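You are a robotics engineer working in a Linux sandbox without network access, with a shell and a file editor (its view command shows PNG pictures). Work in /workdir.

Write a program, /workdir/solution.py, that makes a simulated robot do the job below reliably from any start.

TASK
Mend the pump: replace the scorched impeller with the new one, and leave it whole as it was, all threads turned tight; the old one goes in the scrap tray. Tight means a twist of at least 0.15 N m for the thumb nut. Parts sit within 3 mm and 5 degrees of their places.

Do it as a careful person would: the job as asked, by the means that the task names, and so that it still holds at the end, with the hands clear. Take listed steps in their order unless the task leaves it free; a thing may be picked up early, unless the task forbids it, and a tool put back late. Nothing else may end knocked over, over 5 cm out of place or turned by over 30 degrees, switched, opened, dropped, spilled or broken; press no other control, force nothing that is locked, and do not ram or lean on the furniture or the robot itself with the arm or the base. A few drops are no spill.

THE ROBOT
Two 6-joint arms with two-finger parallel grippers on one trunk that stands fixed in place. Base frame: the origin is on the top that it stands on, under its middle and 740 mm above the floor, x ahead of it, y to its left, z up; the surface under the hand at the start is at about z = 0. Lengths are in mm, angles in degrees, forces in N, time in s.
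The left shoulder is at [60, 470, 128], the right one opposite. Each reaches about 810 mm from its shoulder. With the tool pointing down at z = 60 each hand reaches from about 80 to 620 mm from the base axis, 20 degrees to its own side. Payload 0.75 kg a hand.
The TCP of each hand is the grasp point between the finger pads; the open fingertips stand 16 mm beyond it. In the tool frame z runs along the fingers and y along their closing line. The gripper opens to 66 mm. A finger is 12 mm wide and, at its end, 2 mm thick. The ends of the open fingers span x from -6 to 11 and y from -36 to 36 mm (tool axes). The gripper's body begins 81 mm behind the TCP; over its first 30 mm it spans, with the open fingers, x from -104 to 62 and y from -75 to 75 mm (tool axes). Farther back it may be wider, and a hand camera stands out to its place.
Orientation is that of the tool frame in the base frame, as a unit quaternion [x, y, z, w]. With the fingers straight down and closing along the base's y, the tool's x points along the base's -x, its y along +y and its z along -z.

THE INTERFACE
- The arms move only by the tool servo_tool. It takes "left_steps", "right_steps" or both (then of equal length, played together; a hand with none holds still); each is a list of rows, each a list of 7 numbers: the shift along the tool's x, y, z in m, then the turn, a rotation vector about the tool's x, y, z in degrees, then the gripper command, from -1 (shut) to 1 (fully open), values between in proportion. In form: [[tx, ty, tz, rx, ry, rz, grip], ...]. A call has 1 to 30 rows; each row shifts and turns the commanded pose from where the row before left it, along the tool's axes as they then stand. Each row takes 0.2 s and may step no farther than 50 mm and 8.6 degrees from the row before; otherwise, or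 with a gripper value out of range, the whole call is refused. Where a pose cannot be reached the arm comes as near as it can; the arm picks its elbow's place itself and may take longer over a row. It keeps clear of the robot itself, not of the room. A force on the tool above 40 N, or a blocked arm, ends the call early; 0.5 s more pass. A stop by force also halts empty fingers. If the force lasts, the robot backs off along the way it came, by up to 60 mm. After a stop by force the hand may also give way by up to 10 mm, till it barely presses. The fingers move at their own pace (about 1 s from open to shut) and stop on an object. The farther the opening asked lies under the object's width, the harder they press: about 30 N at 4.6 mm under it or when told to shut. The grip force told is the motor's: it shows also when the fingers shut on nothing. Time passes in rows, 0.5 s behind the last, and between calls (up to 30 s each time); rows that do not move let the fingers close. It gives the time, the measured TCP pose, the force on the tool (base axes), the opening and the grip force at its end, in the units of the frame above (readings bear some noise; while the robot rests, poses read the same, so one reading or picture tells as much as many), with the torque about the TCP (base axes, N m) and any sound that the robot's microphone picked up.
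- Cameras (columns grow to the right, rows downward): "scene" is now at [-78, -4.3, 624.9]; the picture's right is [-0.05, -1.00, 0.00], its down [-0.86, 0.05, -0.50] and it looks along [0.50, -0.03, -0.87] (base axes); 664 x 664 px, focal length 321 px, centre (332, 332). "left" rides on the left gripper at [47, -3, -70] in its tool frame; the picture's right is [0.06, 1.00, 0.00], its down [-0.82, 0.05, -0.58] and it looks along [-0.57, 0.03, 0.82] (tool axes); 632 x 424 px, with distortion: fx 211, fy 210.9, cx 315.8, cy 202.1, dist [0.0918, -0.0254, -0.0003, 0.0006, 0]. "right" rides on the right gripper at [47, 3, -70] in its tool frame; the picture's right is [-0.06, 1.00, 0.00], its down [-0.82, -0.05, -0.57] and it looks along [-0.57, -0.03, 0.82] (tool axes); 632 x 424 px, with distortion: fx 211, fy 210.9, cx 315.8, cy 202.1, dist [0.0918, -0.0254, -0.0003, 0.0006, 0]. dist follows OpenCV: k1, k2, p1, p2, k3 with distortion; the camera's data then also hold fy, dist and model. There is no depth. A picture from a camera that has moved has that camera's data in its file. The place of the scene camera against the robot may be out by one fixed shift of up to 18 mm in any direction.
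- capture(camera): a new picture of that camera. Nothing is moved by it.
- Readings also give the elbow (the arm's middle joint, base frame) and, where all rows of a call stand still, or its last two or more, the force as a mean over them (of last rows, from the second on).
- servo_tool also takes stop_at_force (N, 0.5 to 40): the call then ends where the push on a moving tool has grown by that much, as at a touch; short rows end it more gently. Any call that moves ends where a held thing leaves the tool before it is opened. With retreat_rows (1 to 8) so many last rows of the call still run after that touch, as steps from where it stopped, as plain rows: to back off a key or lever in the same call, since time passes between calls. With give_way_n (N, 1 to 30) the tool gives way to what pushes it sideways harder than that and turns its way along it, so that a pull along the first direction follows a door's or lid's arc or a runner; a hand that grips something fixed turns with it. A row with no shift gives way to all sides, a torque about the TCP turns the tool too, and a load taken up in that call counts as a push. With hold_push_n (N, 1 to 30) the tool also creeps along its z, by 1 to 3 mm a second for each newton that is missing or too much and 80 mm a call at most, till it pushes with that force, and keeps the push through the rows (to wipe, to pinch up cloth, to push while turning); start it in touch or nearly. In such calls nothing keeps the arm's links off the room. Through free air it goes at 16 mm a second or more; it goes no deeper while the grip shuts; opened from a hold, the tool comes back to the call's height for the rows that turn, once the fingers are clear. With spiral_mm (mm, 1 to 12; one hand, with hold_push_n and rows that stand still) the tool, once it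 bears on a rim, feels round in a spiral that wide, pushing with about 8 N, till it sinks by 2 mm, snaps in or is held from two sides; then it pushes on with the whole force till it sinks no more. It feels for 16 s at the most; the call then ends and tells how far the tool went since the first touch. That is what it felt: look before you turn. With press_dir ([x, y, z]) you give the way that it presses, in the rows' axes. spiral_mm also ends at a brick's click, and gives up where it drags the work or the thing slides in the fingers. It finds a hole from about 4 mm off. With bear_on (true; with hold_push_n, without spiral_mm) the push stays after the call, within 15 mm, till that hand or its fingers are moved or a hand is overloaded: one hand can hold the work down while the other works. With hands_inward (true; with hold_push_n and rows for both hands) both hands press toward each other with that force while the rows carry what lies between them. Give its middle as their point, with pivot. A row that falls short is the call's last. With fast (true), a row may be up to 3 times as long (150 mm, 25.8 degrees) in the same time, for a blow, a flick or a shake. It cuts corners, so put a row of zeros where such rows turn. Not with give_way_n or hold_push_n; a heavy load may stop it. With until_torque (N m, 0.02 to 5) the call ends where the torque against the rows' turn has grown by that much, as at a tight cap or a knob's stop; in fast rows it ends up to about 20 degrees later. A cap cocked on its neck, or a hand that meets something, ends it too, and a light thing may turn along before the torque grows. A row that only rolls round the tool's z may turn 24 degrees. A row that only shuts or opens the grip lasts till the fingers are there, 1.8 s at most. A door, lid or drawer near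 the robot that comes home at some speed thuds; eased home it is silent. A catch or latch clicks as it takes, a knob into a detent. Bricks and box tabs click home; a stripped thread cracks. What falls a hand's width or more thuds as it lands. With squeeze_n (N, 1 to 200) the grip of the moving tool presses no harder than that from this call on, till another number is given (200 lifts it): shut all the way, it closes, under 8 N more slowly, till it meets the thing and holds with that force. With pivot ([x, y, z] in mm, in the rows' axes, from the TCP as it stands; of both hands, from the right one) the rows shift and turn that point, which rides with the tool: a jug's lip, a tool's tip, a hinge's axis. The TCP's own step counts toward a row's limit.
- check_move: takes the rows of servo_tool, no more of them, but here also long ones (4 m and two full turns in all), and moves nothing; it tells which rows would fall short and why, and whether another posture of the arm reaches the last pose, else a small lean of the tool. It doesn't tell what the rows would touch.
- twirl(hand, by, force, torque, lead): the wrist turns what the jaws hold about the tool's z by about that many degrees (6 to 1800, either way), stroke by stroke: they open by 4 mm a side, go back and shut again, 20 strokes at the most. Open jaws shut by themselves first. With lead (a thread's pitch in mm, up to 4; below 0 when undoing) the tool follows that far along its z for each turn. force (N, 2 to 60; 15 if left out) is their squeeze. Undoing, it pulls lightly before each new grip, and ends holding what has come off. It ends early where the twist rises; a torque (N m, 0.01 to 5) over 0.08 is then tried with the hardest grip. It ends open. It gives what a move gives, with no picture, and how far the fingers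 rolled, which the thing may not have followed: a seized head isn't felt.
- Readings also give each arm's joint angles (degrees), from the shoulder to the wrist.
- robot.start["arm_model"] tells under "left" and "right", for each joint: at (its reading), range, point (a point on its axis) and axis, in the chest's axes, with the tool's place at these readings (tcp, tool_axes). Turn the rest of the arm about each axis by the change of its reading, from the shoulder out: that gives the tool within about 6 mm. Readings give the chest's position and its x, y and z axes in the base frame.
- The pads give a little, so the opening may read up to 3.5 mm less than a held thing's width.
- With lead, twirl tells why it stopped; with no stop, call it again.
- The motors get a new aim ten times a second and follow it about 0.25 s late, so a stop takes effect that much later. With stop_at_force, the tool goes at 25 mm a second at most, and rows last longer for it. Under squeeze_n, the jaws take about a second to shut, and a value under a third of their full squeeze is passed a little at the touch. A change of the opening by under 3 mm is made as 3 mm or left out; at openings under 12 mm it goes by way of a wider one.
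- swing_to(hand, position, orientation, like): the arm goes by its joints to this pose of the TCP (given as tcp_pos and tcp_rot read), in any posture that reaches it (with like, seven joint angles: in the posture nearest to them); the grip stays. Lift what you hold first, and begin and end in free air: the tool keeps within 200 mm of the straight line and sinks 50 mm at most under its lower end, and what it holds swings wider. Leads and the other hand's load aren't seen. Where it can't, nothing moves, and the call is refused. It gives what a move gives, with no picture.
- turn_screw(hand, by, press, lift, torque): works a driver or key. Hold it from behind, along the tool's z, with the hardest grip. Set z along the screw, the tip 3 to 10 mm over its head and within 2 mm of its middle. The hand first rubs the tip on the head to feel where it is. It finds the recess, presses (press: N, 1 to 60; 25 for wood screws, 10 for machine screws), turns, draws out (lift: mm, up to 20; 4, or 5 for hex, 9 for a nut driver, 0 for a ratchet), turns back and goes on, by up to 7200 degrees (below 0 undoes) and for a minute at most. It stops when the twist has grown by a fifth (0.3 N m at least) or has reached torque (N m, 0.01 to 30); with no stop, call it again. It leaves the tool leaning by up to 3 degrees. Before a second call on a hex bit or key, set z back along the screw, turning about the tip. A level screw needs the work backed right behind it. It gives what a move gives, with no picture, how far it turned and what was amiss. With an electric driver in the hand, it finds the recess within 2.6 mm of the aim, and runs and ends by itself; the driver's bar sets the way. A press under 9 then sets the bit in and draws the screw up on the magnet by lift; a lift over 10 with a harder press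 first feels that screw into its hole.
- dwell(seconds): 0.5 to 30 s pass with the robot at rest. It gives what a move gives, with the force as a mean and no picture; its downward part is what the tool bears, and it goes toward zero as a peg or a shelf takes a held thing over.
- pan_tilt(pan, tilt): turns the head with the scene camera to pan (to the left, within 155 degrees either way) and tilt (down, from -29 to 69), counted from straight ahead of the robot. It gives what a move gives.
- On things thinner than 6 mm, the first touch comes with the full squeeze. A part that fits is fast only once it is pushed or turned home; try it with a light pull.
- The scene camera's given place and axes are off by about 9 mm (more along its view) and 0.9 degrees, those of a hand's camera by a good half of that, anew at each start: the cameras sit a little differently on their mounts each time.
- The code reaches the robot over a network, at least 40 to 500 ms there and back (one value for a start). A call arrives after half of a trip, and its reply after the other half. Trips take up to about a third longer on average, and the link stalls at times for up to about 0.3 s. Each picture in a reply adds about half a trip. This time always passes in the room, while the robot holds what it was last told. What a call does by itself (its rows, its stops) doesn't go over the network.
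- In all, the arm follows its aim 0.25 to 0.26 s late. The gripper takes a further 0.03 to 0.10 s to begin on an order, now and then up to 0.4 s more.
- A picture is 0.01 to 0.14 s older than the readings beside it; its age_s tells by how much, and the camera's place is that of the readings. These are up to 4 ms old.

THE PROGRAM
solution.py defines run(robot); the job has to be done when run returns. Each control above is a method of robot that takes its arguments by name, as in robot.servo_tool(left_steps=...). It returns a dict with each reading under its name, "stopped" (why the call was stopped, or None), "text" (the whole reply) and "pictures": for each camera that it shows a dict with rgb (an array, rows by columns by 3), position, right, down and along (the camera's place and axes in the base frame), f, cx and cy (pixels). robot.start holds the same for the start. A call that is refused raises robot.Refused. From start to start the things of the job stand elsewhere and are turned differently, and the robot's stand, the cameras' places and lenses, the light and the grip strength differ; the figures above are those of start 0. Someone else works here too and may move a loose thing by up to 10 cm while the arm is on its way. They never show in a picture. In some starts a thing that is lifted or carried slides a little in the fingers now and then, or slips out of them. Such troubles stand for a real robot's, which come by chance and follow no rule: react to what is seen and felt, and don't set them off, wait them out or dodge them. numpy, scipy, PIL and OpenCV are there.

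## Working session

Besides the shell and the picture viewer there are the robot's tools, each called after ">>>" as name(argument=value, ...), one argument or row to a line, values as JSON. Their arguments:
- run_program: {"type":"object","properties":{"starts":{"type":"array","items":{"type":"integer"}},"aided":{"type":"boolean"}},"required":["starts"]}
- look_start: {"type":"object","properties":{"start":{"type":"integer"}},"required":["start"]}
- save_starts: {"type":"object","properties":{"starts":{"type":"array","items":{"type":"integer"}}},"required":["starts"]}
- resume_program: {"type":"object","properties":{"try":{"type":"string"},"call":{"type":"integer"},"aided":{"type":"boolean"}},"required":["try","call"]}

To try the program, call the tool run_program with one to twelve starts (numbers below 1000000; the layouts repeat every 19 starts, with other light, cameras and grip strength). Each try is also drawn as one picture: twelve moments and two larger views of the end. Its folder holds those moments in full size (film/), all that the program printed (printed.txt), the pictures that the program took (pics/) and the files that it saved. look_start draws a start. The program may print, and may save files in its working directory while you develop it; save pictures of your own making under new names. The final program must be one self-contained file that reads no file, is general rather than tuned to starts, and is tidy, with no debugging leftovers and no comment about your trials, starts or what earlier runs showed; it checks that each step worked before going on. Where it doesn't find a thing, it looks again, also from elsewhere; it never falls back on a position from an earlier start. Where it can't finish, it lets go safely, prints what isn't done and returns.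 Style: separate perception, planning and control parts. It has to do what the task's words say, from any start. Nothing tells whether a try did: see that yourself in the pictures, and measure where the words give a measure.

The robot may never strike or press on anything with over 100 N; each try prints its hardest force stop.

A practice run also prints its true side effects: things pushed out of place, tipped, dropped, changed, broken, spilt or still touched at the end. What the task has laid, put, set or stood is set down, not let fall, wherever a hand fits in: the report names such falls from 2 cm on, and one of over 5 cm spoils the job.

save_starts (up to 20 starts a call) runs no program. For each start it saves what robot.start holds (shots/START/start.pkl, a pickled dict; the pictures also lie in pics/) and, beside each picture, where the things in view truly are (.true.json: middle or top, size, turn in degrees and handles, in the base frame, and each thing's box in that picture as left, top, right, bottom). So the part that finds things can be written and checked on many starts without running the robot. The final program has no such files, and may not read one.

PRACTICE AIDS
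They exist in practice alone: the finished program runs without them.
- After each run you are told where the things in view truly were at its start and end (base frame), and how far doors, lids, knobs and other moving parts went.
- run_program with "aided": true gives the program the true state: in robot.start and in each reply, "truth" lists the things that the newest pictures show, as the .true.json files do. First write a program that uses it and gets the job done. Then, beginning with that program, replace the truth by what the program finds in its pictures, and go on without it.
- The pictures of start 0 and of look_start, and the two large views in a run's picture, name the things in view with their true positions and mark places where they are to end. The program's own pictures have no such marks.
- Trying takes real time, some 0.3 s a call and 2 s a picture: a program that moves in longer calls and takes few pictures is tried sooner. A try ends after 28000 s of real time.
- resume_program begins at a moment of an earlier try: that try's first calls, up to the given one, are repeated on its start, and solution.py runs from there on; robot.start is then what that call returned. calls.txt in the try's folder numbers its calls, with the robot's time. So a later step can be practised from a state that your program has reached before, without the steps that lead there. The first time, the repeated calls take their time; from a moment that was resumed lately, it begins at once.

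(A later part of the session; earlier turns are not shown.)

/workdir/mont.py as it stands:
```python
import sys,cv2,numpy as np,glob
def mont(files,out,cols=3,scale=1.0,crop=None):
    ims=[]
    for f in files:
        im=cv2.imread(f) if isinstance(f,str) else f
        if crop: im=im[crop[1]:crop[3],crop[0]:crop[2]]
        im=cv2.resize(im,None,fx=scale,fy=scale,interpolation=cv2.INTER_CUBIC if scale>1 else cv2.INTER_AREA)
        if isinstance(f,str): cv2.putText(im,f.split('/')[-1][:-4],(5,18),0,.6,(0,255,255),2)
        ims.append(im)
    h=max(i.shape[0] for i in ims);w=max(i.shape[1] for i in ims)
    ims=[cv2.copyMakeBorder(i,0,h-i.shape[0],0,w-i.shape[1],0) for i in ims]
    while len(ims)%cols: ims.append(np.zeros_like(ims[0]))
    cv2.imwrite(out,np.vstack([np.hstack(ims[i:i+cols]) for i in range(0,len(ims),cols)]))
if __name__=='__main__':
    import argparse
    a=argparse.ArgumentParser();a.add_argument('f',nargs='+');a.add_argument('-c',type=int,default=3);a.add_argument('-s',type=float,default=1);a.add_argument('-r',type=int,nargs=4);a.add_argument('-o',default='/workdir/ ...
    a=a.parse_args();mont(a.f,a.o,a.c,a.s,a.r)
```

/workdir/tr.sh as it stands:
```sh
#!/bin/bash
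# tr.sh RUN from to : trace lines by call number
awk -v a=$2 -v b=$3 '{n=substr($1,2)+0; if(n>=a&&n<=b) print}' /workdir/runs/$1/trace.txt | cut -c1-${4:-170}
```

>>> run_program(
  starts=[39,40,41,43,44,45,46,49,50,51,53,54],
  aided=true,
)

```text
start 39: the program ran to its end; ended at 530 s after 237 calls; force stops 0; side effects: pump housing is still touched; picture: runs/023_start39/film.png
truly, at the start (base frame, mm): pump housing middle [273.0, -80.0, 113.0], turned -90.0 degrees; new impeller middle [203.0, 127.0, 20.0], turned 154.0 degrees; thumb nut middle [327.0, -80.0, 118.0], turned -90.0 degrees; thumb nut middle [259.0, -36.0, 118.0], turned -90.0 degrees; thumb nut middle [259.0, -123.0, 118.0], turned -90.0 degrees; scorched impeller middle [279.0, -80.0, 98.0], turned -90.0 degrees; pump scrap top [281.0, -295.0, 15.0], turned -90.0 degrees; pump motor middle [280.0, -80.0, 67.0], turned -90.0 degrees; scrap tray middle [281.0, -295.0, 25.0], turned -90.0 degrees; pump job board middle [341.0, -80.0, 17.0], turned -90.0 degrees; pump leaflet middle [616.0, -415.0, 133.0], turned -90.0 degrees
truly, at the end (base frame, mm): pump housing middle [274.0, -79.0, 160.0], turned -90.0 degrees; new impeller middle [203.0, 127.0, 20.0], turned 154.0 degrees; thumb nut middle [418.0, -27.0, 18.0], turned 81.0 degrees; thumb nut middle [394.0, -312.0, 18.0], turned 130.0 degrees; thumb nut middle [444.0, -263.0, 18.0], turned -43.0 degrees; scorched impeller middle [279.0, -80.0, 98.0], turned -90.0 degrees; pump scrap top [281.0, -295.0, 15.0], turned -90.0 degrees; pump motor middle [280.0, -80.0, 67.0], turned -90.0 degrees; pump job board middle [341.0, -80.0, 17.0], turned -90.0 degrees; scrap tray middle [281.0, -295.0, 25.0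], turned -90.0 degrees
0 find the pump call 0 | 1 take off nut 1 call 13 | 2 take off nut 2 call 77 | 3 take off nut 3 call 138 | 4 take off the housing call 207 | GIVING UP there is no free spot for the housing
   (call 236, pic 71)
the right hand is not clear: there is no free spot for the housing
   (call 237, pic 72)

start 40: the program ran to its end; ended at 1466 s after 897 calls; force stops 3, the hardest at 43 N; side effects: none; picture: runs/023_start40/film.png
truly, at the start (base frame, mm): pump housing middle [273.0, -130.0, 113.0], turned -90.0 degrees; new impeller middle [191.0, 83.0, 20.0], turned 159.0 degrees; thumb nut middle [327.0, -130.0, 118.0], turned -90.0 degrees; thumb nut middle [259.0, -87.0, 118.0], turned -90.0 degrees; thumb nut middle [259.0, -174.0, 118.0], turned -90.0 degrees; pump scrap top [281.0, -345.0, 15.0], turned -90.0 degrees; scrap tray middle [281.0, -345.0, 25.0], turned -90.0 degrees; pump leaflet middle [611.0, -400.0, 133.0], turned -90.0 degrees; pump motor middle [280.0, -130.0, 67.0], turned -90.0 degrees; pump job board middle [341.0, -130.0, 17.0], turned -90.0 degrees
truly, at the end (base frame, mm): pump housing middle [272.0, -131.0, 113.0], turned -89.0 degrees; thumb nut middle [326.0, -130.0, 118.0], turned -145.0 degrees; thumb nut middle [257.0, -87.0, 118.0], turned -115.0 degrees; thumb nut middle [351.0, -216.0, 18.0], turned 47.0 degrees; scorched impeller middle [282.0, -342.0, 24.0], turned -89.0 degrees; pump scrap top [281.0, -344.0, 15.0], turned -90.0 degrees; scrap tray middle [281.0, -344.0, 25.0], turned -90.0 degrees; pump motor middle [279.0, -131.0, 67.0], turned -89.0 degrees; pump job board middle [341.0, -129.0, 17.0], turned -90.0 degrees; pump leaflet middle [611.0,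 -400.0, 133.0], turned -90.0 degrees
0 find the pump call 0 | 1 take off nut 1 call 11 | 2 take off nut 2 call 71 | 3 take off nut 3 call 142 | 4 take off the housing call 216 | 5 put the scorched impeller in the tray call 258 | 6 fit the new impeller call 297 | the new impeller does not sit on its seat; trying again
   (call 355, pic 101)
7 put the housing back call 432 | 8 tighten nut 1 call 495 | 9 tighten nut 2 call 601 | 10 tighten nut 3 call 717 | the thumb nut slipped out of the fingers; trying again
   (call 731, pic 222)
the right arm was stopped: stopped in row 1 (right hand): the force on the tool passed its limit at 43 N (the readings are from after the stop); the commanded pose is now the measured one; trying again
   (call 759, pic 226)
the thumb nut is no longer between the fingers; trying again
   (call 781, pic 229)
the right arm was stopped: stopped in row 1 (right hand): the force on the tool passed its limit at 43 N (the readings are from after the stop); the commanded pose is now the measured one; trying again
   (call 817, pic 235)
the thumb nut is no longer between the fingers; trying again
   (call 852, pic 240)
GIVING UP the right arm was stopped: stopped in row 1 (right hand): the force on the tool passed its limit at 40 N (the readings are from after the stop); the commanded pose is now the measured one
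   (call 893, pic 250)

start 41: the program ran to its end; ended at 1371 s after 850 calls; force stops 0; side effects: none; picture: runs/023_start41/film.png
truly, at the start (base frame, mm): pump housing middle [273.0, -130.0, 113.0], turned -90.0 degrees; new impeller middle [158.0, -56.0, 13.0], turned -51.0 degrees; thumb nut middle [327.0, -130.0, 118.0], turned -90.0 degrees; thumb nut middle [259.0, -86.0, 118.0], turned -90.0 degrees; thumb nut middle [259.0, -173.0, 118.0], turned -90.0 degrees; pump scrap top [281.0, -345.0, 15.0], turned -90.0 degrees; scrap tray middle [281.0, -345.0, 25.0], turned -90.0 degrees; pump leaflet middle [611.0, -400.0, 133.0], turned -90.0 degrees; pump motor middle [280.0, -130.0, 67.0], turned -90.0 degrees; pump job board middle [341.0, -130.0, 17.0], turned -90.0 degrees
truly, at the end (base frame, mm): pump housing middle [270.0, -132.0, 113.0], turned -89.0 degrees; thumb nut middle [324.0, -131.0, 118.0], turned 106.0 degrees; thumb nut middle [255.0, -89.0, 118.0], turned 146.0 degrees; thumb nut middle [257.0, -176.0, 118.0], turned -80.0 degrees; scorched impeller middle [283.0, -345.0, 24.0], turned -91.0 degrees; pump scrap top [282.0, -344.0, 15.0], turned -90.0 degrees; scrap tray middle [282.0, -344.0, 25.0], turned -90.0 degrees; pump motor middle [277.0, -132.0, 67.0], turned -89.0 degrees; pump job board middle [342.0, -129.0, 17.0], turned -90.0 degrees; pump leaflet middle [611.0, -400.0, 133.0], turned -90.0 degrees
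0 find the pump call 0 | 1 take off nut 1 call 11 | 2 take off nut 2 call 72 | 3 take off nut 3 call 147 | 4 take off the housing call 212 | 5 put the scorched impeller in the tray call 254 | 6 fit the new impeller call 298 | 7 put the housing back call 354 | 8 tighten nut 1 call 419 | 9 tighten nut 2 call 543 | 10 tighten nut 3 call 630 | the thumb nut is not seen in the fingers; trying again
   (call 647, pic 196)
the thumb nut slipped out of the fingers
   (call 648, pic 196)
11 check the pump call 783 | DONE 1361.8 1429
   (call 846, pic 245)

start 43: the program ran to its end; ended at 693 s after 429 calls; force stops 6, the hardest at 44 N; side effects: none; picture: runs/023_start43/film.png
truly, at the start (base frame, mm): pump housing middle [273.0, 20.0, 113.0], turned -90.0 degrees; new impeller middle [246.0, 152.0, 20.0], turned -61.0 degrees; thumb nut middle [327.0, 20.0, 118.0], turned -90.0 degrees; thumb nut middle [259.0, 64.0, 118.0], turned -90.0 degrees; thumb nut middle [259.0, -23.0, 118.0], turned -90.0 degrees; pump scrap top [281.0, -195.0, 15.0], turned -90.0 degrees; pump motor middle [280.0, 20.0, 67.0], turned -90.0 degrees; scrap tray middle [281.0, -195.0, 25.0], turned -90.0 degrees; pump job board middle [341.0, 20.0, 17.0], turned -90.0 degrees; pump leaflet middle [617.0, -271.0, 133.0], turned -89.0 degrees
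truly, at the end (base frame, mm): pump housing middle [342.0, 226.0, 39.0], turned -61.0 degrees; new impeller middle [246.0, 152.0, 20.0], turned -61.0 degrees; thumb nut middle [424.0, 68.0, 18.0], turned 135.0 degrees; thumb nut middle [448.0, 160.0, 18.0], turned 42.0 degrees; thumb nut middle [248.0, 293.0, 18.0], turned 24.0 degrees; scorched impeller middle [281.0, -197.0, 24.0], turned -91.0 degrees; pump scrap top [281.0, -195.0, 15.0], turned -90.0 degrees; scrap tray middle [281.0, -195.0, 25.0], turned -90.0 degrees; pump leaflet middle [617.0, -271.0, 133.0], turned -89.0 degrees; pump motor middle [278.0, 17.0, 67.0], turned -90.0 degrees; pump job board middle [341.0, 20.0, 17.0], turned -90.0 degrees
0 find the pump call 0 | 1 take off nut 1 call 11 | 2 take off nut 2 call 72 | 3 take off nut 3 call 146 | 4 take off the housing call 236 | 5 put the scorched impeller in the tray call 279 | 6 fit the new impeller call 345 | the left arm was stopped: stopped in row 1 (left hand): the force on the tool passed its limit at 44 N (the readings are from after the stop); the commanded pose is now the measured one; trying again
   (call 356, pic 87)
the left arm was stopped: stopped in row 1 (left hand): the force on the tool passed its limit at 41 N (the readings are from after the stop); the commanded pose is now the measured one; trying again
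   (call 370, pic 89)
the left arm was stopped: stopped in row 1 (left hand): the force on the tool passed its limit at 42 N (the readings are from after the stop); the commanded pose is now the measured one; trying again
   (call 384, pic 91)
the left arm was stopped: stopped in row 1 (left hand): the force on the tool passed its limit at 41 N (the readings are from after the stop); the commanded pose is now the measured one; trying again
   (call 397, pic 93)
the left arm was stopped: stopped in row 1 (left hand): the force on the tool passed its limit at 42 N (the readings are from after the stop); the commanded pose is now the measured one; trying again
   (call 410, pic 95)
GIVING UP the left arm was stopped: stopped in row 1 (left hand): the force on the tool passed its limit at 42 N (the readings are from after the stop); the commanded pose is now the measured one
   (call 425, pic 97)

start 44: the program ran to its end; ended at 1363 s after 801 calls; force stops 0; side effects: none; picture: runs/023_start44/film.png
truly, at the start (base frame, mm): pump housing middle [273.0, -130.0, 113.0], turned -90.0 degrees; new impeller middle [231.0, 47.0, 20.0], turned 16.0 degrees; thumb nut middle [327.0, -130.0, 118.0], turned -90.0 degrees; thumb nut middle [259.0, -87.0, 118.0], turned -90.0 degrees; thumb nut middle [259.0, -174.0, 118.0], turned -90.0 degrees; pump scrap top [281.0, -345.0, 15.0], turned -90.0 degrees; scrap tray middle [281.0, -345.0, 25.0], turned -90.0 degrees; pump motor middle [280.0, -130.0, 67.0], turned -90.0 degrees; pump job board middle [341.0, -130.0, 17.0], turned -90.0 degrees; pump leaflet middle [617.0, -405.0, 133.0], turned -90.0 degrees
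truly, at the end (base frame, mm): pump housing middle [272.0, -130.0, 113.0], turned -89.0 degrees; thumb nut middle [326.0, -130.0, 118.0], turned 125.0 degrees; thumb nut middle [257.0, -87.0, 118.0], turned -110.0 degrees; thumb nut middle [258.0, -174.0, 118.0], turned -105.0 degrees; scorched impeller middle [284.0, -343.0, 24.0], turned -90.0 degrees; pump scrap top [282.0, -344.0, 15.0], turned -90.0 degrees; scrap tray middle [282.0, -344.0, 25.0], turned -90.0 degrees; pump motor middle [279.0, -130.0, 67.0], turned -89.0 degrees; pump job board middle [341.0, -129.0, 17.0], turned -90.0 degrees; pump leaflet middle [617.0, -405.0, 133.0], turned -90.0 degrees
0 find the pump call 0 | 1 take off nut 1 call 11 | 2 take off nut 2 call 72 | 3 take off nut 3 call 140 | 4 take off the housing call 210 | 5 put the scorched impeller in the tray call 252 | 6 fit the new impeller call 292 | 7 put the housing back call 362 | 8 tighten nut 1 call 432 | 9 tighten nut 2 call 532 | 10 tighten nut 3 call 634 | 11 check the pump call 733 | DONE 1353.4 1446
   (call 797, pic 237)

start 45: the program ran to its end; ended at 1331 s after 899 calls; force stops 0; side effects: none; picture: runs/023_start45/film.png
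truly, at the start (base frame, mm): pump housing middle [273.0, 20.0, 113.0], turned -90.0 degrees; new impeller middle [240.0, 134.0, 20.0], turned -136.0 degrees; thumb nut middle [327.0, 20.0, 118.0], turned -90.0 degrees; thumb nut middle [259.0, 63.0, 118.0], turned -90.0 degrees; thumb nut middle [259.0, -24.0, 118.0], turned -90.0 degrees; pump scrap top [281.0, -195.0, 15.0], turned -90.0 degrees; pump motor middle [280.0, 20.0, 67.0], turned -90.0 degrees; scrap tray middle [281.0, -195.0, 25.0], turned -90.0 degrees; pump job board middle [341.0, 20.0, 17.0], turned -90.0 degrees; pump leaflet middle [613.0, -257.0, 133.0], turned -90.0 degrees
truly, at the end (base frame, mm): pump housing middle [271.0, 17.0, 113.0], turned -86.0 degrees; new impeller middle [277.0, 18.0, 98.0], turned -87.0 degrees; thumb nut middle [325.0, 21.0, 118.0], turned -130.0 degrees; thumb nut middle [254.0, 60.0, 118.0], turned -177.0 degrees; thumb nut middle [260.0, -27.0, 118.0], turned -146.0 degrees; scorched impeller middle [282.0, -195.0, 24.0], turned -88.0 degrees; pump scrap top [281.0, -195.0, 15.0], turned -90.0 degrees; scrap tray middle [281.0, -195.0, 25.0], turned -90.0 degrees; pump leaflet middle [613.0, -257.0, 133.0], turned -90.0 degrees; pump motor middle [278.0, 18.0, 67.0], turned -86.0 degrees
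0 find the pump call 0 | 1 take off nut 1 call 11 | 2 take off nut 2 call 83 | 3 take off nut 3 call 150 | 4 take off the housing call 213 | 5 put the scorched impeller in the tray call 256 | the scorched impeller does not come off; trying again
   (call 298, pic 78)
6 fit the new impeller call 345 | 7 put the housing back call 409 | 8 tighten nut 1 call 483 | 9 tighten nut 2 call 595 | 10 tighten nut 3 call 697 | 11 check the pump call 795 | DONE 1321.0 1371
   (call 895, pic 249)

start 46: the program ran to its end; ended at 1420 s after 921 calls; force stops 0; side effects: none; picture: runs/023_start46/film.png
truly, at the start (base frame, mm): pump housing middle [273.0, 20.0, 113.0], turned -90.0 degrees; new impeller middle [163.0, 106.0, 14.0], turned -151.0 degrees; thumb nut middle [327.0, 20.0, 118.0], turned -90.0 degrees; thumb nut middle [259.0, 64.0, 118.0], turned -90.0 degrees; thumb nut middle [259.0, -23.0, 118.0], turned -90.0 degrees; pump scrap top [281.0, -195.0, 15.0], turned -90.0 degrees; scrap tray middle [281.0, -195.0, 25.0], turned -90.0 degrees; pump motor middle [280.0, 20.0, 67.0], turned -90.0 degrees; pump job board middle [341.0, 20.0, 17.0], turned -90.0 degrees; pump leaflet middle [617.0, -255.0, 133.0], turned -91.0 degrees
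truly, at the end (base frame, mm): pump housing middle [272.0, 20.0, 113.0], turned -90.0 degrees; new impeller middle [278.0, 20.0, 98.0], turned 180.0 degrees; thumb nut middle [326.0, 20.0, 118.0], turned -110.0 degrees; thumb nut middle [258.0, 64.0, 118.0], turned 153.0 degrees; thumb nut middle [258.0, -23.0, 118.0], turned 25.0 degrees; scorched impeller middle [280.0, -193.0, 24.0], turned -92.0 degrees; pump scrap top [281.0, -195.0, 15.0], turned -90.0 degrees; scrap tray middle [281.0, -195.0, 25.0], turned -90.0 degrees; pump leaflet middle [617.0, -255.0, 133.0], turned -91.0 degrees; pump motor middle [279.0, 20.0, 67.0], turned -90.0 degrees
0 find the pump call 0 | 1 take off nut 1 call 11 | 2 take off nut 2 call 81 | 3 take off nut 3 call 153 | 4 take off the housing call 231 | 5 put the scorched impeller in the tray call 270 | 6 fit the new impeller call 319 | 7 put the housing back call 385 | the housing sticks 35.8 mm over its seat; trying again
   (call 486, pic 153)
8 tighten nut 1 call 535 | 9 tighten nut 2 call 640 | 10 tighten nut 3 call 735 | 11 check the pump call 836 | DONE 1409.8 1483
   (call 917, pic 275)

start 49: the program ran to its end; ended at 1336 s after 834 calls; force stops 0; side effects: none; picture: runs/023_start49/film.png
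truly, at the start (base frame, mm): pump housing middle [273.0, 20.0, 113.0], turned -90.0 degrees; new impeller middle [195.0, 158.0, 20.0], turned 23.0 degrees; thumb nut middle [327.0, 20.0, 118.0], turned -90.0 degrees; thumb nut middle [259.0, 63.0, 118.0], turned -90.0 degrees; thumb nut middle [259.0, -24.0, 118.0], turned -90.0 degrees; scorched impeller middle [279.0, 20.0, 98.0], turned -90.0 degrees; pump scrap top [281.0, -195.0, 15.0], turned -90.0 degrees; scrap tray middle [281.0, -195.0, 25.0], turned -90.0 degrees; pump motor middle [280.0, 20.0, 67.0], turned -90.0 degrees; pump job board middle [341.0, 20.0, 17.0], turned -90.0 degrees; pump leaflet middle [621.0, -285.0, 133.0], turned -90.0 degrees
truly, at the end (base frame, mm): pump housing middle [275.0, 16.0, 113.0], turned -91.0 degrees; new impeller middle [280.0, 17.0, 98.0], turned -1.0 degrees; thumb nut middle [328.0, 16.0, 118.0], turned 73.0 degrees; thumb nut middle [261.0, 61.0, 118.0], turned -164.0 degrees; thumb nut middle [259.0, -26.0, 118.0], turned -151.0 degrees; scorched impeller middle [282.0, -196.0, 24.0], turned -91.0 degrees; pump scrap top [281.0, -196.0, 15.0], turned -90.0 degrees; scrap tray middle [281.0, -196.0, 25.0], turned -90.0 degrees; pump leaflet middle [621.0, -285.0, 133.0], turned -90.0 degrees; pump motor middle [281.0, 17.0, 67.0], turned -91.0 degrees
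0 find the pump call 0 | 1 take off nut 1 call 11 | 2 take off nut 2 call 85 | 3 take off nut 3 call 160 | 4 take off the housing call 235 | 5 put the scorched impeller in the tray call 281 | 6 fit the new impeller call 331 | 7 put the housing back call 388 | 8 tighten nut 1 call 459 | 9 tighten nut 2 call 554 | 10 tighten nut 3 call 658 | 11 check the pump call 751 | DONE 1325.9 1412
   (call 830, pic 245)

start 50: the program ran to its end; ended at 477 s after 270 calls; force stops 0; side effects: pump housing is still touched; picture: runs/023_start50/film.png
truly, at the start (base frame, mm): pump housing middle [273.0, 20.0, 113.0], turned -90.0 degrees; new impeller middle [221.0, 175.0, 20.0], turned -66.0 degrees; thumb nut middle [327.0, 20.0, 118.0], turned -90.0 degrees; thumb nut middle [259.0, 63.0, 118.0], turned -90.0 degrees; thumb nut middle [259.0, -24.0, 118.0], turned -90.0 degrees; scorched impeller middle [279.0, 20.0, 98.0], turned -90.0 degrees; pump scrap top [281.0, -195.0, 15.0], turned -90.0 degrees; pump motor middle [280.0, 20.0, 67.0], turned -90.0 degrees; scrap tray middle [281.0, -195.0, 25.0], turned -90.0 degrees; pump job board middle [341.0, 20.0, 17.0], turned -90.0 degrees; pump leaflet middle [611.0, -250.0, 133.0], turned -90.0 degrees
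truly, at the end (base frame, mm): pump housing middle [374.0, 184.0, 99.0], turned -60.0 degrees; new impeller middle [221.0, 175.0, 20.0], turned -66.0 degrees; thumb nut middle [426.0, 66.0, 18.0], turned -25.0 degrees; thumb nut middle [269.0, 238.0, 18.0], turned -177.0 degrees; thumb nut middle [316.0, 289.0, 18.0], turned -148.0 degrees; scorched impeller middle [279.0, 20.0, 98.0], turned -90.0 degrees; pump scrap top [281.0, -195.0, 15.0], turned -90.0 degrees; pump job board middle [341.0, 20.0, 17.0], turned -90.0 degrees; pump motor middle [279.0, 20.0, 67.0], turned -90.0 degrees; scrap tray middle [281.0, -195.0, 25.0], turned -90.0 degrees; pump leaflet middle [611.0, -250.0, 133.0], turned -90.0 degrees
0 find the pump call 0 | 1 take off nut 1 call 11 | 2 take off nut 2 call 82 | 3 take off nut 3 call 151 | 4 take off the housing call 229 | the housing is not seen in the fingers; trying again
   (call 263, pic 71)
the housing is not seen in the fingers; trying again
   (call 267, pic 73)
GIVING UP there is no free spot for the housing
   (call 269, pic 74)
the left hand is not clear: there is no free spot for the housing
   (call 270, pic 75)

start 51: the program ran to its end; ended at 1353 s after 966 calls; force stops 0; side effects: none; picture: runs/023_start51/film.png
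truly, at the start (base frame, mm): pump housing middle [273.0, 20.0, 113.0], turned -90.0 degrees; new impeller middle [265.0, 252.0, 20.0], turned 124.0 degrees; thumb nut middle [327.0, 20.0, 118.0], turned -90.0 degrees; thumb nut middle [259.0, 64.0, 118.0], turned -90.0 degrees; thumb nut middle [259.0, -23.0, 118.0], turned -90.0 degrees; scorched impeller middle [279.0, 20.0, 98.0], turned -90.0 degrees; pump scrap top [281.0, -195.0, 15.0], turned -90.0 degrees; pump motor middle [280.0, 20.0, 67.0], turned -90.0 degrees; scrap tray middle [281.0, -195.0, 25.0], turned -90.0 degrees; pump job board middle [341.0, 20.0, 17.0], turned -90.0 degrees; pump leaflet middle [615.0, -150.0, 133.0], turned -89.0 degrees
truly, at the end (base frame, mm): pump housing middle [271.0, 17.0, 113.0], turned -88.0 degrees; new impeller middle [277.0, 18.0, 98.0], turned 91.0 degrees; thumb nut middle [325.0, 19.0, 118.0], turned 72.0 degrees; thumb nut middle [256.0, 61.0, 118.0], turned 161.0 degrees; thumb nut middle [258.0, -26.0, 118.0], turned -45.0 degrees; scorched impeller middle [283.0, -193.0, 24.0], turned -91.0 degrees; pump scrap top [281.0, -195.0, 15.0], turned -90.0 degrees; scrap tray middle [281.0, -195.0, 25.0], turned -90.0 degrees; pump motor middle [278.0, 18.0, 67.0], turned -89.0 degrees; pump leaflet middle [615.0, -150.0, 133.0], turned -89.0 degrees
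0 find the pump call 0 | 1 take off nut 1 call 13 | 2 take off nut 2 call 93 | 3 take off nut 3 call 177 | 4 take off the housing call 265 | 5 put the scorched impeller in the tray call 308 | 6 fit the new impeller call 354 | 7 put the housing back call 422 | 8 tighten nut 1 call 525 | 9 tighten nut 2 call 655 | 10 tighten nut 3 call 761 | 11 check the pump call 876 | DONE 1343.1 1465
   (call 962, pic 276)

start 53: the program ran to its end; ended at 1339 s after 875 calls; force stops 0; side effects: none; picture: runs/023_start53/film.png
truly, at the start (base frame, mm): pump housing middle [273.0, -30.0, 113.0], turned -90.0 degrees; new impeller middle [195.0, 146.0, 20.0], turned 101.0 degrees; thumb nut middle [327.0, -30.0, 118.0], turned -90.0 degrees; thumb nut middle [259.0, 14.0, 118.0], turned -90.0 degrees; thumb nut middle [259.0, -73.0, 118.0], turned -90.0 degrees; pump scrap top [281.0, -245.0, 15.0], turned -90.0 degrees; scrap tray middle [281.0, -245.0, 25.0], turned -90.0 degrees; pump motor middle [280.0, -30.0, 67.0], turned -90.0 degrees; pump job board middle [341.0, -30.0, 17.0], turned -90.0 degrees; pump leaflet middle [620.0, -305.0, 133.0], turned -89.0 degrees
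truly, at the end (base frame, mm): pump housing middle [273.0, -31.0, 113.0], turned -90.0 degrees; new impeller middle [279.0, -31.0, 98.0], turned 91.0 degrees; thumb nut middle [327.0, -31.0, 118.0], turned -63.0 degrees; thumb nut middle [258.0, 12.0, 118.0], turned 122.0 degrees; thumb nut middle [259.0, -75.0, 118.0], turned 101.0 degrees; scorched impeller middle [282.0, -243.0, 24.0], turned -91.0 degrees; pump scrap top [281.0, -245.0, 15.0], turned -90.0 degrees; scrap tray middle [281.0, -245.0, 25.0], turned -90.0 degrees; pump leaflet middle [620.0, -305.0, 133.0], turned -89.0 degrees; pump motor middle [279.0, -32.0, 67.0], turned -90.0 degrees; pump job board middle [341.0, -30.0, 17.0], turned -90.0 degrees
0 find the pump call 0 | 1 take off nut 1 call 11 | 2 take off nut 2 call 87 | 3 take off nut 3 call 161 | 4 take off the housing call 223 | 5 put the scorched impeller in the tray call 265 | 6 fit the new impeller call 312 | 7 put the housing back call 391 | 8 tighten nut 1 call 466 | 9 tighten nut 2 call 569 | 10 tighten nut 3 call 694 | 11 check the pump call 806 | DONE 1330.0 1440
   (call 871, pic 253)

start 54: the program ran to its end; ended at 485 s after 227 calls; force stops 0; side effects: none; picture: runs/023_start54/film.png
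truly, at the start (base frame, mm): pump housing middle [273.0, -80.0, 113.0], turned -90.0 degrees; new impeller middle [159.0, -28.0, 13.0], turned 77.0 degrees; thumb nut middle [327.0, -80.0, 118.0], turned -90.0 degrees; thumb nut middle [259.0, -36.0, 118.0], turned -90.0 degrees; thumb nut middle [259.0, -123.0, 118.0], turned -90.0 degrees; pump scrap top [281.0, -295.0, 15.0], turned -90.0 degrees; pump motor middle [280.0, -80.0, 67.0], turned -90.0 degrees; pump job board middle [341.0, -80.0, 17.0], turned -90.0 degrees; scrap tray middle [281.0, -295.0, 25.0], turned -90.0 degrees; pump leaflet middle [613.0, -329.0, 133.0], turned -89.0 degrees
truly, at the end (base frame, mm): pump housing middle [273.0, -80.0, 113.0], turned -89.0 degrees; new impeller middle [158.0, -28.0, 13.0], turned 77.0 degrees; thumb nut middle [399.0, -309.0, 18.0], turned 143.0 degrees; thumb nut middle [432.0, -46.0, 18.0], turned 151.0 degrees; thumb nut middle [448.0, -267.0, 18.0], turned -45.0 degrees; pump scrap top [281.0, -295.0, 15.0], turned -90.0 degrees; scrap tray middle [281.0, -295.0, 25.0], turned -90.0 degrees; pump motor middle [281.0, -80.0, 67.0], turned -89.0 degrees; pump leaflet middle [613.0, -329.0, 133.0], turned -89.0 degrees; pump job board middle [341.0, -80.0, 17.0], turned -90.0 degrees
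0 find the pump call 0 | 1 take off nut 1 call 11 | 2 take off nut 2 call 76 | 3 take off nut 3 call 150 | GIVING UP there is no free spot for the housing
   (call 210, pic 63)
```

```bash
cd /workdir; for s in 39 54 50; do echo == $s; grep -E 'parking|PRINT|=====' runs/023_start$s/trace.txt | cut -c1-150; done; cat t13.py; cat lv.py
```

```text
== 39
[0 t0 p-1] ===== 0 find the pump 
[13 t23 p5] ===== 1 take off nut 1 p housing [273.0, -80.0, 113.0] y-90.0 t0;  impeller [203.0, 127.0, 20.0] y154.0 t0; thumb nut [327.0, -80.0, 118.0
[65 t163 p24] parking [ 412.32 -191.75   11.  ]
[65 t163 p24] parking [412.4  -21.75  11.  ]
[77 t182 p26] ===== 2 take off nut 2 p housing [273.0, -80.0, 113.0] y-90.0 t0;  impeller [203.0, 127.0, 20.0] y154.0 t0; thumb nut [418.0, -27.0, 18.
[124 t309 p44] parking [ 412.32 -191.75   11.  ]
[124 t309 p44] parking [ 392.26 -311.74   11.  ]
[138 t332 p46] ===== 3 take off nut 3 p housing [273.0, -80.0, 113.0] y-90.0 t0;  impeller [203.0, 127.0, 20.0] y154.0 t0; thumb nut [418.0, -27.0, 18
[194 t468 p64] parking [ 422.35 -141.75   11.  ]
[194 t468 p64] parking [ 442.29 -261.76   11.  ]
[207 t491 p66] ===== 4 take off the housing p housing [273.0, -80.0, 113.0] y-90.0 t0;  impeller [203.0, 127.0, 20.0] y154.0 t0; thumb nut [418.0, -27
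[236 t528 p71] PRINT GIVING UP there is no free spot for the housing
    spot = plan_parking(world, thing, hands, clutter(self.scene()))
  File "solution.py", line 1232, in plan_parking
[237 t528 p72] PRINT the right hand is not clear: there is no free spot for the housing
== 54
[0 t0 p-1] ===== 0 find the pump 
[11 t18 p4] ===== 1 take off nut 1 p housing [273.0, -80.0, 113.0] y-90.0 t0;  impeller [159.0, -28.0, 13.0] y77.0 t13; thumb nut [327.0, -80.0, 118.0
[63 t144 p22] parking [ 427.61 -188.31   11.  ]
[63 t144 p22] parking [ 400.26 -308.95   11.  ]
[76 t164 p24] ===== 2 take off nut 2 p housing [274.0, -80.0, 113.0] y-89.0 t0;  impeller [159.0, -28.0, 13.0] y77.0 t12; thumb nut [399.0, -309.0, 18
[138 t302 p42] parking [ 427.61 -188.31   11.  ]
[138 t302 p42] parking [434.52 -48.13  11.  ]
[150 t319 p44] ===== 3 take off nut 3 p housing [273.0, -80.0, 113.0] y-89.0 t0;  impeller [158.0, -28.0, 13.0] y77.0 t13; thumb nut [399.0, -309.0, 1
[210 t456 p63] PRINT GIVING UP there is no free spot for the housing
    spot = plan_parking(world, thing, hands, clutter(self.scene()))
  File "solution.py", line 1216, in plan_parking
    blocks.append(Block(plan_parking(world, world.housing, hands, seen_clutter), 0, HOUSING.radius))
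  File "solution.py", line 1232, in plan_parking
[211 t456 p64] parking [ 436.72 -148.1    11.  ]
[211 t456 p64] parking [ 449.37 -267.85   11.  ]
== 50
[0 t0 p-1] ===== 0 find the pump 
[11 t18 p4] ===== 1 take off nut 1 p housing [273.0, 20.0, 113.0] y-90.0 t0;  impeller [221.0, 175.0, 20.0] y-66.0 t0; thumb nut [327.0, 20.0, 118.0] 
[68 t141 p24] parking [381.14 192.99  11.  ]
[68 t141 p24] parking [430.03  72.54  11.  ]
[82 t157 p26] ===== 2 take off nut 2 p housing [273.0, 20.0, 113.0] y-90.0 t0;  impeller [221.0, 175.0, 20.0] y-66.0 t0; thumb nut [426.0, 66.0, 18.0]
[138 t274 p44] parking [381.14 192.99  11.  ]
[138 t274 p44] parking [271.61 244.01  11.  ]
[151 t289 p46] ===== 3 take off nut 3 p housing [273.0, 20.0, 113.0] y-90.0 t0;  impeller [221.0, 175.0, 20.0] y-66.0 t0; thumb nut [426.0, 66.0, 18.0
[217 t416 p65] parking [381.14 192.99  11.  ]
[217 t416 p65] parking [322.07 293.54  11.  ]
[229 t432 p67] ===== 4 take off the housing p housing [273.0, 20.0, 113.0] y-90.0 t0;  impeller [221.0, 175.0, 20.0] y-66.0 t0; thumb nut [426.0, 66.0
[263 t466 p71] PRINT the housing is not seen in the fingers; trying again
[265 t469 p72] parking [381.14 192.99  11.  ]
[267 t473 p73] PRINT the housing is not seen in the fingers; trying again
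[269 t477 p74] PRINT GIVING UP there is no free spot for the housing
    spot = plan_parking(world, thing, hands, clutter(self.scene()))
  File "solution.py", line 1232, in plan_parking
[270 t477 p75] PRINT the left hand is not clear: there is no free spot for the housing
from prog import *
import pickle,json,glob,time
np.set_printoptions(precision=0,suppress=True,linewidth=170)
class R: pass
for s in range(19):
    st=pickle.load(open(f'shots/{s}/start.pkl','rb'));v=View(st['pictures']['scene']);r=R();r.start=st
    tr={t['name']:t for t in json.load(open(glob.glob(f'shots/{s}/pics/*scene.true.json')[0]))['things']}
    b=Bench(r);w=b.world;w.mat,w.mat_half=find_mat(v)
    f=find_pump(v,w.pump_shape(),lambda p:w.inset(p)>0);w.pump=at(279.3,tr['pump motor']['centre'][1],0)
    v.pose=shifted(v.pose,w.pump[:3,3]-f.pose[:3,3]);w.mat,w.mat_half=find_mat(v)
    for t in (w.tray,w.new): t.pose=b.candidates(v,t)[0]
    v.hidden[:]=0;cl=clutter(v)
    hand=max(b.hands,key=lambda h:ease(h,[raised(w.pump@seat,70) for seat in NUT_SEATS]));o=[]
    for t in (*w.nuts,w.housing):
        p=plan_parking(w,t,[hand],cl);t.seat=None;t.pose=p;o.append(p[:2,3]-[0,w.pump[1,3]])
    w.old.seat=None
    t0=time.time()
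    try: rl=plan_parking(w,w.new,b.hands,cl)[:2,3]-[0,w.pump[1,3]]
    except Trouble: rl=None
    print(s,hand.side,w.pump[1,3],*o,'relay',rl,round(time.time()-t0,1),[[plan_grip(h,w,t) is not None for h in b.hands] for t in (w.housing,w.new)])
import pickle,sys,glob,cv2,numpy as np,argparse
from mont import mont
def load(run): return pickle.load(open(glob.glob(f'/workdir/runs/{run}/log.pkl')[0],'rb'))
def pic(l):
    p=dict(l['pic']);p['rgb']=cv2.imdecode(p['rgb'],1);return p
def getview(l):
    import prog
    v=prog.View(pic(l))
    if 'pose' in l: v.pose=l['pose']@l['mount'];v.hide_fingers(l['pose'],l['gap'])
    return v
def show(items,cols=3,scale=1,crop=None,fits=True):
    ims=[]
    for name,l in items:
        im=pic(l)['rgb'][:,:,::-1].copy();o=np.zeros(2)
        if crop: im=im[crop[1]:crop[3],crop[0]:crop[2]];o=np.array(crop[:2])
        im=cv2.resize(im,None,fx=scale,fy=scale,interpolation=cv2.INTER_CUBIC if scale>1 else cv2.INTER_AREA)
        txt=''
        for f,col in zip(l['fits'][-3:] if fits else [],[(0,0,255),(255,0,255),(0,255,255)]):
            for p in f['pix']:
                q=(p-o+.5)*scale-.5;cv2.circle(im,(int(q[0]*16),int(q[1]*16)),14,col,-1,cv2.LINE_AA,4)
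            txt+=f" {f['share']:.2f}"
        cv2.putText(im,f"{name} {l['where'][-40:]}{txt}",(3,14),0,.45,(0,255,255),1);ims.append(im)
    mont(ims,'/workdir/v/a.png',cols)
if __name__=='__main__':
    a=argparse.ArgumentParser();a.add_argument('i',nargs='+');a.add_argument('-c',type=int,default=3);a.add_argument('-s',type=float,default=1);a.add_argument('-r',type=int,nargs=4);a.add_argument('-n',action='store_true')
    a=a.parse_args();items=[]
    for x in a.i:
        if '_' in x: L=load(x);run=x
        else: items.append((run[-3:]+':'+x,L[int(x)]))
    show(items,a.c,a.s,a.r,not a.n)
```

```bash
cd /workdir; ./tr.sh 023_start43 345 372 200; echo; ./tr.sh 023_start50 250 270 200
```

```text
[345 t570 p84]     track scorched impeller 0.81 118 [-0.    0.    0.   -0.1  -0.01 -0.01]
[345 t570 p84]     find scorched impeller 0.81 118 [ 287.15 -187.14   13.63   -0.01    0.15  179.13]
[345 t570 p84]     colour 0.87
[345 t570 p84] ===== 6 fit the new impeller p housing [342.0, 226.0, 39.0] y-61.0 t0;  impeller [246.0, 152.0, 20.0] y-61.0 t0; thumb nut [423.0, 69.0, 18.0] y135.0 t0; thumb nut [447.0, 160.0, 18.0] 
[345 t570 p84] PICK_UP
[345 t570 p84] ENGAGE
[345 t570 p84] REST
[346 t575 p84]   follow 14 r tip [ 266.18 -390.53  229.91] F[-0.2  0.4 -1.7] gap 51.8 err [-4.04 -0.83 -0.1 ] j [ 19. -30. 114.   2.  93.  17.]
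[347 t576 p84]   roll 1 (0, 52) True twist 0.02 l tip [268.48 391.75 238.97] F[ 0.6 -1.5  1.2] gap 51.9
[348 t580 p84]   follow 18 l tip [249.12 161.85  60.5 ] F[-1.2  2.7  0.3] gap 51.9 err [ 0.2  -0.36  0.5 ] j [ 58.   8. 109.   2.  64. 144.]
[349 t580 p85]     track new impeller 0.85 122 [ 0.01 -0.07  0.2   0.15  0.03 -0.02]
[349 t580 p85]     find new impeller 0.85 122 [249.65 162.33  10.37   0.12  -0.14 119.59]
[349 t580 p85]     colour 1.0
[349 t580 p85] ENGAGE
[349 t580 p85] REST
[350 t587 p85]   follow 22 l tip [250.41 163.12  59.78] F[-1.   1.8  0.8] gap 51.9 err [0.75 0.86 0.41] j [ 58.   9. 109.   2.  65.  -4.]
[351 t587 p86]     track new impeller 0.73 103 [-0.04  0.02  0.15 -0.17 -0.07  0.02]
[351 t587 p86]     find new impeller 0.73 103 [249.57 161.6   10.72  -0.18   0.13 119.42]
[351 t587 p86]     colour 0.94
[351 t587 p86] CLOSE_IN
[352 t591 p86]   follow 7 l tip [248.65 162.23  33.56] F[-0.3 -0.6  1. ] gap 51.9 err [-0.91  0.42 -0.16] j [ 58.  11. 111.   1.  60.  -4.]
[352 t591 p86]   settle 0 [-0.91  0.42 -0.16  0.54 -0.06  0.04] [-0.3 -0.6  1. ]
[353 t591 p87]     track new impeller 0.65 90 [ 0.7   0.19 -0.22 -0.04 -0.26  0.17]
[353 t591 p87]     track new impeller 0.65 90 [-0.01  0.02  0.11 -0.06 -0.08  0.03]
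[354 t593 p87]   follow 6 l tip [249.57 162.45  19.98] F[-5.9  6.6 27.4] gap 51.6 err [-0.66  0.59  7.87] j [ 58.  12. 112.   2.  57.  -4.]
[356 t595 p87] REPLY stopped in row 1 (left hand): the force on the tool passed its limit at 44 N (the readings are from after the stop); the commanded pose is now the measured one ['stops so far: 1, 
[356 t595 p87] PRINT the left arm was stopped: stopped in row 1 (left hand): the force on the tool passed its limit at 44 N (the readings are from after the stop); the commanded pose is now the measur
[356 t595 p87] RECOVER
[357 t596 p87] REPLY None ['stops so far: 1, the hardest at 44 N']
[358 t597 p87] REPLY None ['stops so far: 1, the hardest at 44 N']
[358 t597 p87]   roll 1 (0, 61.8) True twist 0.03 l tip [250.52 162.43  20.  ] F[ 0.6 -2.5 -0.1] gap 61.9
[359 t600 p87] REPLY None ['stops so far: 1, the hardest at 44 N']
[359 t600 p87]   follow 12 l tip [250.68 163.38  66.1 ] F[ 0.8 -0.8 -2. ] gap 61.9 err [0.03 0.96 1.09] j [ 58.   8. 109.   1.  65.  -3.]
[359 t600 p87] PICK_UP
[359 t600 p87] ENGAGE
[359 t600 p87] REST
[360 t601 p87] REPLY None ['stops so far: 1, the hardest at 44 N']
[360 t601 p87]   roll 1 (0, 52) True twist 0.05 l tip [251.2  162.48  67.49] F[-0.4 -1.6 -1.9] gap 51.9
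[361 t602 p87] REPLY None ['stops so far: 1, the hardest at 44 N']
[361 t602 p87]   follow 1 l tip [250.17 163.17  60.2 ] F[-0.3  0.4  0.6] gap 51.9 err [-0.08  1.25  0.59] j [ 58.   8. 109.   1.  65.  -4.]
[362 t602 p88]     track new impeller 0.72 102 [-0.04  0.03  0.21 -0.14 -0.05 -0.01]
[362 t602 p88]     find new impeller 0.72 102 [249.71 161.36  10.9   -0.14   0.12 119.59]
[362 t602 p88]     colour 0.94
[362 t602 p88] CLOSE_IN
[363 t606 p88] REPLY None ['stops so far: 1, the hardest at 44 N']
[363 t606 p88]   follow 7 l tip [251.03 162.52  34.4 ] F[ 0.2 -0.1  1.8] gap 51.9 err [1.25 1.05 0.5 ] j [ 58.  11. 111.   1.  60.  -4.]
[364 t607 p88] REPLY None ['stops so far: 1, the hardest at 44 N']
[364 t607 p88]   settle 1 [ 0.55  0.55 -0.22  0.03 -0.14 -0.17] [ 0.7 -1.  -0.2]
[365 t607 p89]     track new impeller 0.75 105 [ 0.44  0.34 -0.59 -0.43 -0.18 -0.2 ]
[365 t607 p89]     track new impeller 0.73 101 [-0.04  0.04  0.19 -0.15 -0.06 -0.03]
[366 t609 p89] REPLY None ['stops so far: 1, the hardest at 44 N']
[366 t609 p89]   follow 6 l tip [250.13 161.84  19.99] F[-3.2  7.4 25. ] gap 51.8 err [-0.05  0.18  8.  ] j [ 58.  12. 113.   2.  57.  -5.]
[367 t610 p89] REPLY None ['stops so far: 1, the hardest at 44 N']
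[368 t611 p89] REPLY None ['stops so far: 1, the hardest at 44 N']
[369 t612 p89] REPLY None ['stops so far: 1, the hardest at 44 N']
[370 t613 p89] REPLY stopped in row 1 (left hand): the force on the tool passed its limit at 41 N (the readings are from after the stop); the commanded pose is now the measured one ['stops so far: 2, 
[370 t613 p89] PRINT the left arm was stopped: stopped in row 1 (left hand): the force on the tool passed its limit at 41 N (the readings are from after the stop); the commanded pose is now the measur
[370 t613 p89] RECOVER
[371 t614 p89] REPLY None ['stops so far: 2, the hardest at 44 N']
[372 t615 p89] REPLY None ['stops so far: 2, the hardest at 44 N']
[372 t615 p89]   roll 1 (0, 61.8) True twist -0.01 l tip [250.88 162.17  20.31] F[ 1.5 -2.2 -1.3] gap 61.9

[250 t456 p70]   push [0.  0.  2.5] [0 0 0] l tip [283.98  26.15 117.32] F[-0.7  1.8 -1.3] gap 23.8
[251 t457 p70]   push [ 0.08 -0.2   2.5 ] [0 0 0] l tip [283.89  26.4  119.51] F[-1.2  2.5 -2.6] gap 23.8
[252 t458 p70]   push [ 0.11 -0.29  2.5 ] [0 0 0] l tip [283.98  26.2  121.32] F[-0.7  0.8 -2.9] gap 23.8
[253 t458 p70]   push [ 0.07 -0.21  4.  ] [0 0 0] l tip [283.89  26.39 124.92] F[-2.3  1.7 -2.5] gap 23.8
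[254 t459 p70]   push [ 0.11 -0.28  4.  ] [0 0 0] l tip [283.84  26.07 128.79] F[ 0.6  1.2 -2.2] gap 23.8
[255 t460 p70]   push [ 0.12 -0.14  4.  ] [0 0 0] l tip [284.07  25.49 134.42] F[-0.9  3.7 -2.3] gap 23.8
[256 t461 p70]   push [0.03 0.28 4.  ] [0 0 0] l tip [284.04  26.35 136.42] F[-1.   2.  -2.9] gap 23.8
[257 t462 p70]   push [ 0.04 -0.25  4.  ] [0 0 0] l tip [283.84  25.97 141.02] F[-1.7  3.3 -1.8] gap 23.8
[258 t462 p70]   push [ 0.12 -0.01  4.  ] [0 0 0] l tip [284.26  25.4  146.01] F[-0.8  2.1 -2.3] gap 23.8
[259 t463 p70]   push [-0.04  0.11  4.  ] [0 0 0] l tip [283.82  26.05 149.11] F[-0.9  2.6 -1.9] gap 23.8
[260 t464 p70]   push [ 0.12 -0.13  4.  ] [0 0 0] l tip [284.27  25.1  155.31] F[-1.   3.1 -2.3] gap 23.8
[261 t465 p70]   push [-0.04  0.25  4.  ] [0 0 0] l tip [284.27  25.38 159.9 ] F[-1.7  3.2 -3.1] gap 24.9
[262 t466 p70]   push [-0.04  0.17  4.  ] [0 0 0] l tip [283.94  26.01 162.01] F[-1.4  2.5 -2.5] gap 23.8
[263 t466 p71]     track housing 0.32 59 [ 0.04 -0.12 -1.11  0.09  1.23 -0.02]
[263 t466 p71]     track housing 0.3 56 [ 0.14 -0.06 -1.47  0.45  0.95 -0.01]
[263 t466 p71] PRINT the housing is not seen in the fingers; trying again
[263 t466 p71] RECOVER
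[264 t469 p71]   follow 12 l tip [283.87  26.08 205.81] F[-2.3  5.5 -3.7] gap 23.8 err [-0.12  0.12 -1.2 ] j [ 64.  32.  44.  -1. 105. -33.]
[264 t469 p71] PARK
[265 t469 p72] parking [381.14 192.99  11.  ]
[266 t473 p72]   follow 12 l tip [382.34 191.94  77.91] F[ 2.1 -2.2 -1. ] gap 23.8 err [ 0.81 -0.46  2.7 ] j [ 41.  17.  93.  -1.  71. -25.]
[267 t473 p73]     track housing 0.19 36 [-1.03  0.24  0.12  0.09  1.13  0.23]
[267 t473 p73]     track housing 0.33 68 [-0.75  1.19 -8.27 -1.66 -1.26 -1.7 ]
[267 t473 p73] PRINT the housing is not seen in the fingers; trying again
[267 t473 p73] RECOVER
[268 t477 p73]   follow 12 l tip [381.75 191.7  119.72] F[ 0.1 -0.1 -2.7] gap 23.8 err [-0.54 -0.19 -3.18] j [ 41.  15.  88.  -1.  78. -26.]
[268 t477 p73] PARK
[269 t477 p74] PRINT GIVING UP there is no free spot for the housing
[269 t477 p74] Traceback (most recent call last):
[269 t477 p74] PARK
[270 t477 p75] PRINT the left hand is not clear: there is no free spot for the housing
```

```bash
cd /workdir; python lv.py 023_start43 85 86 87 023_start50 70 71 73 -c 3 && cp v/a.png v/b.png; python lv.py 023_start39 71 023_start54 63 023_start50 74 -c 3
```

```text
(no output)
```

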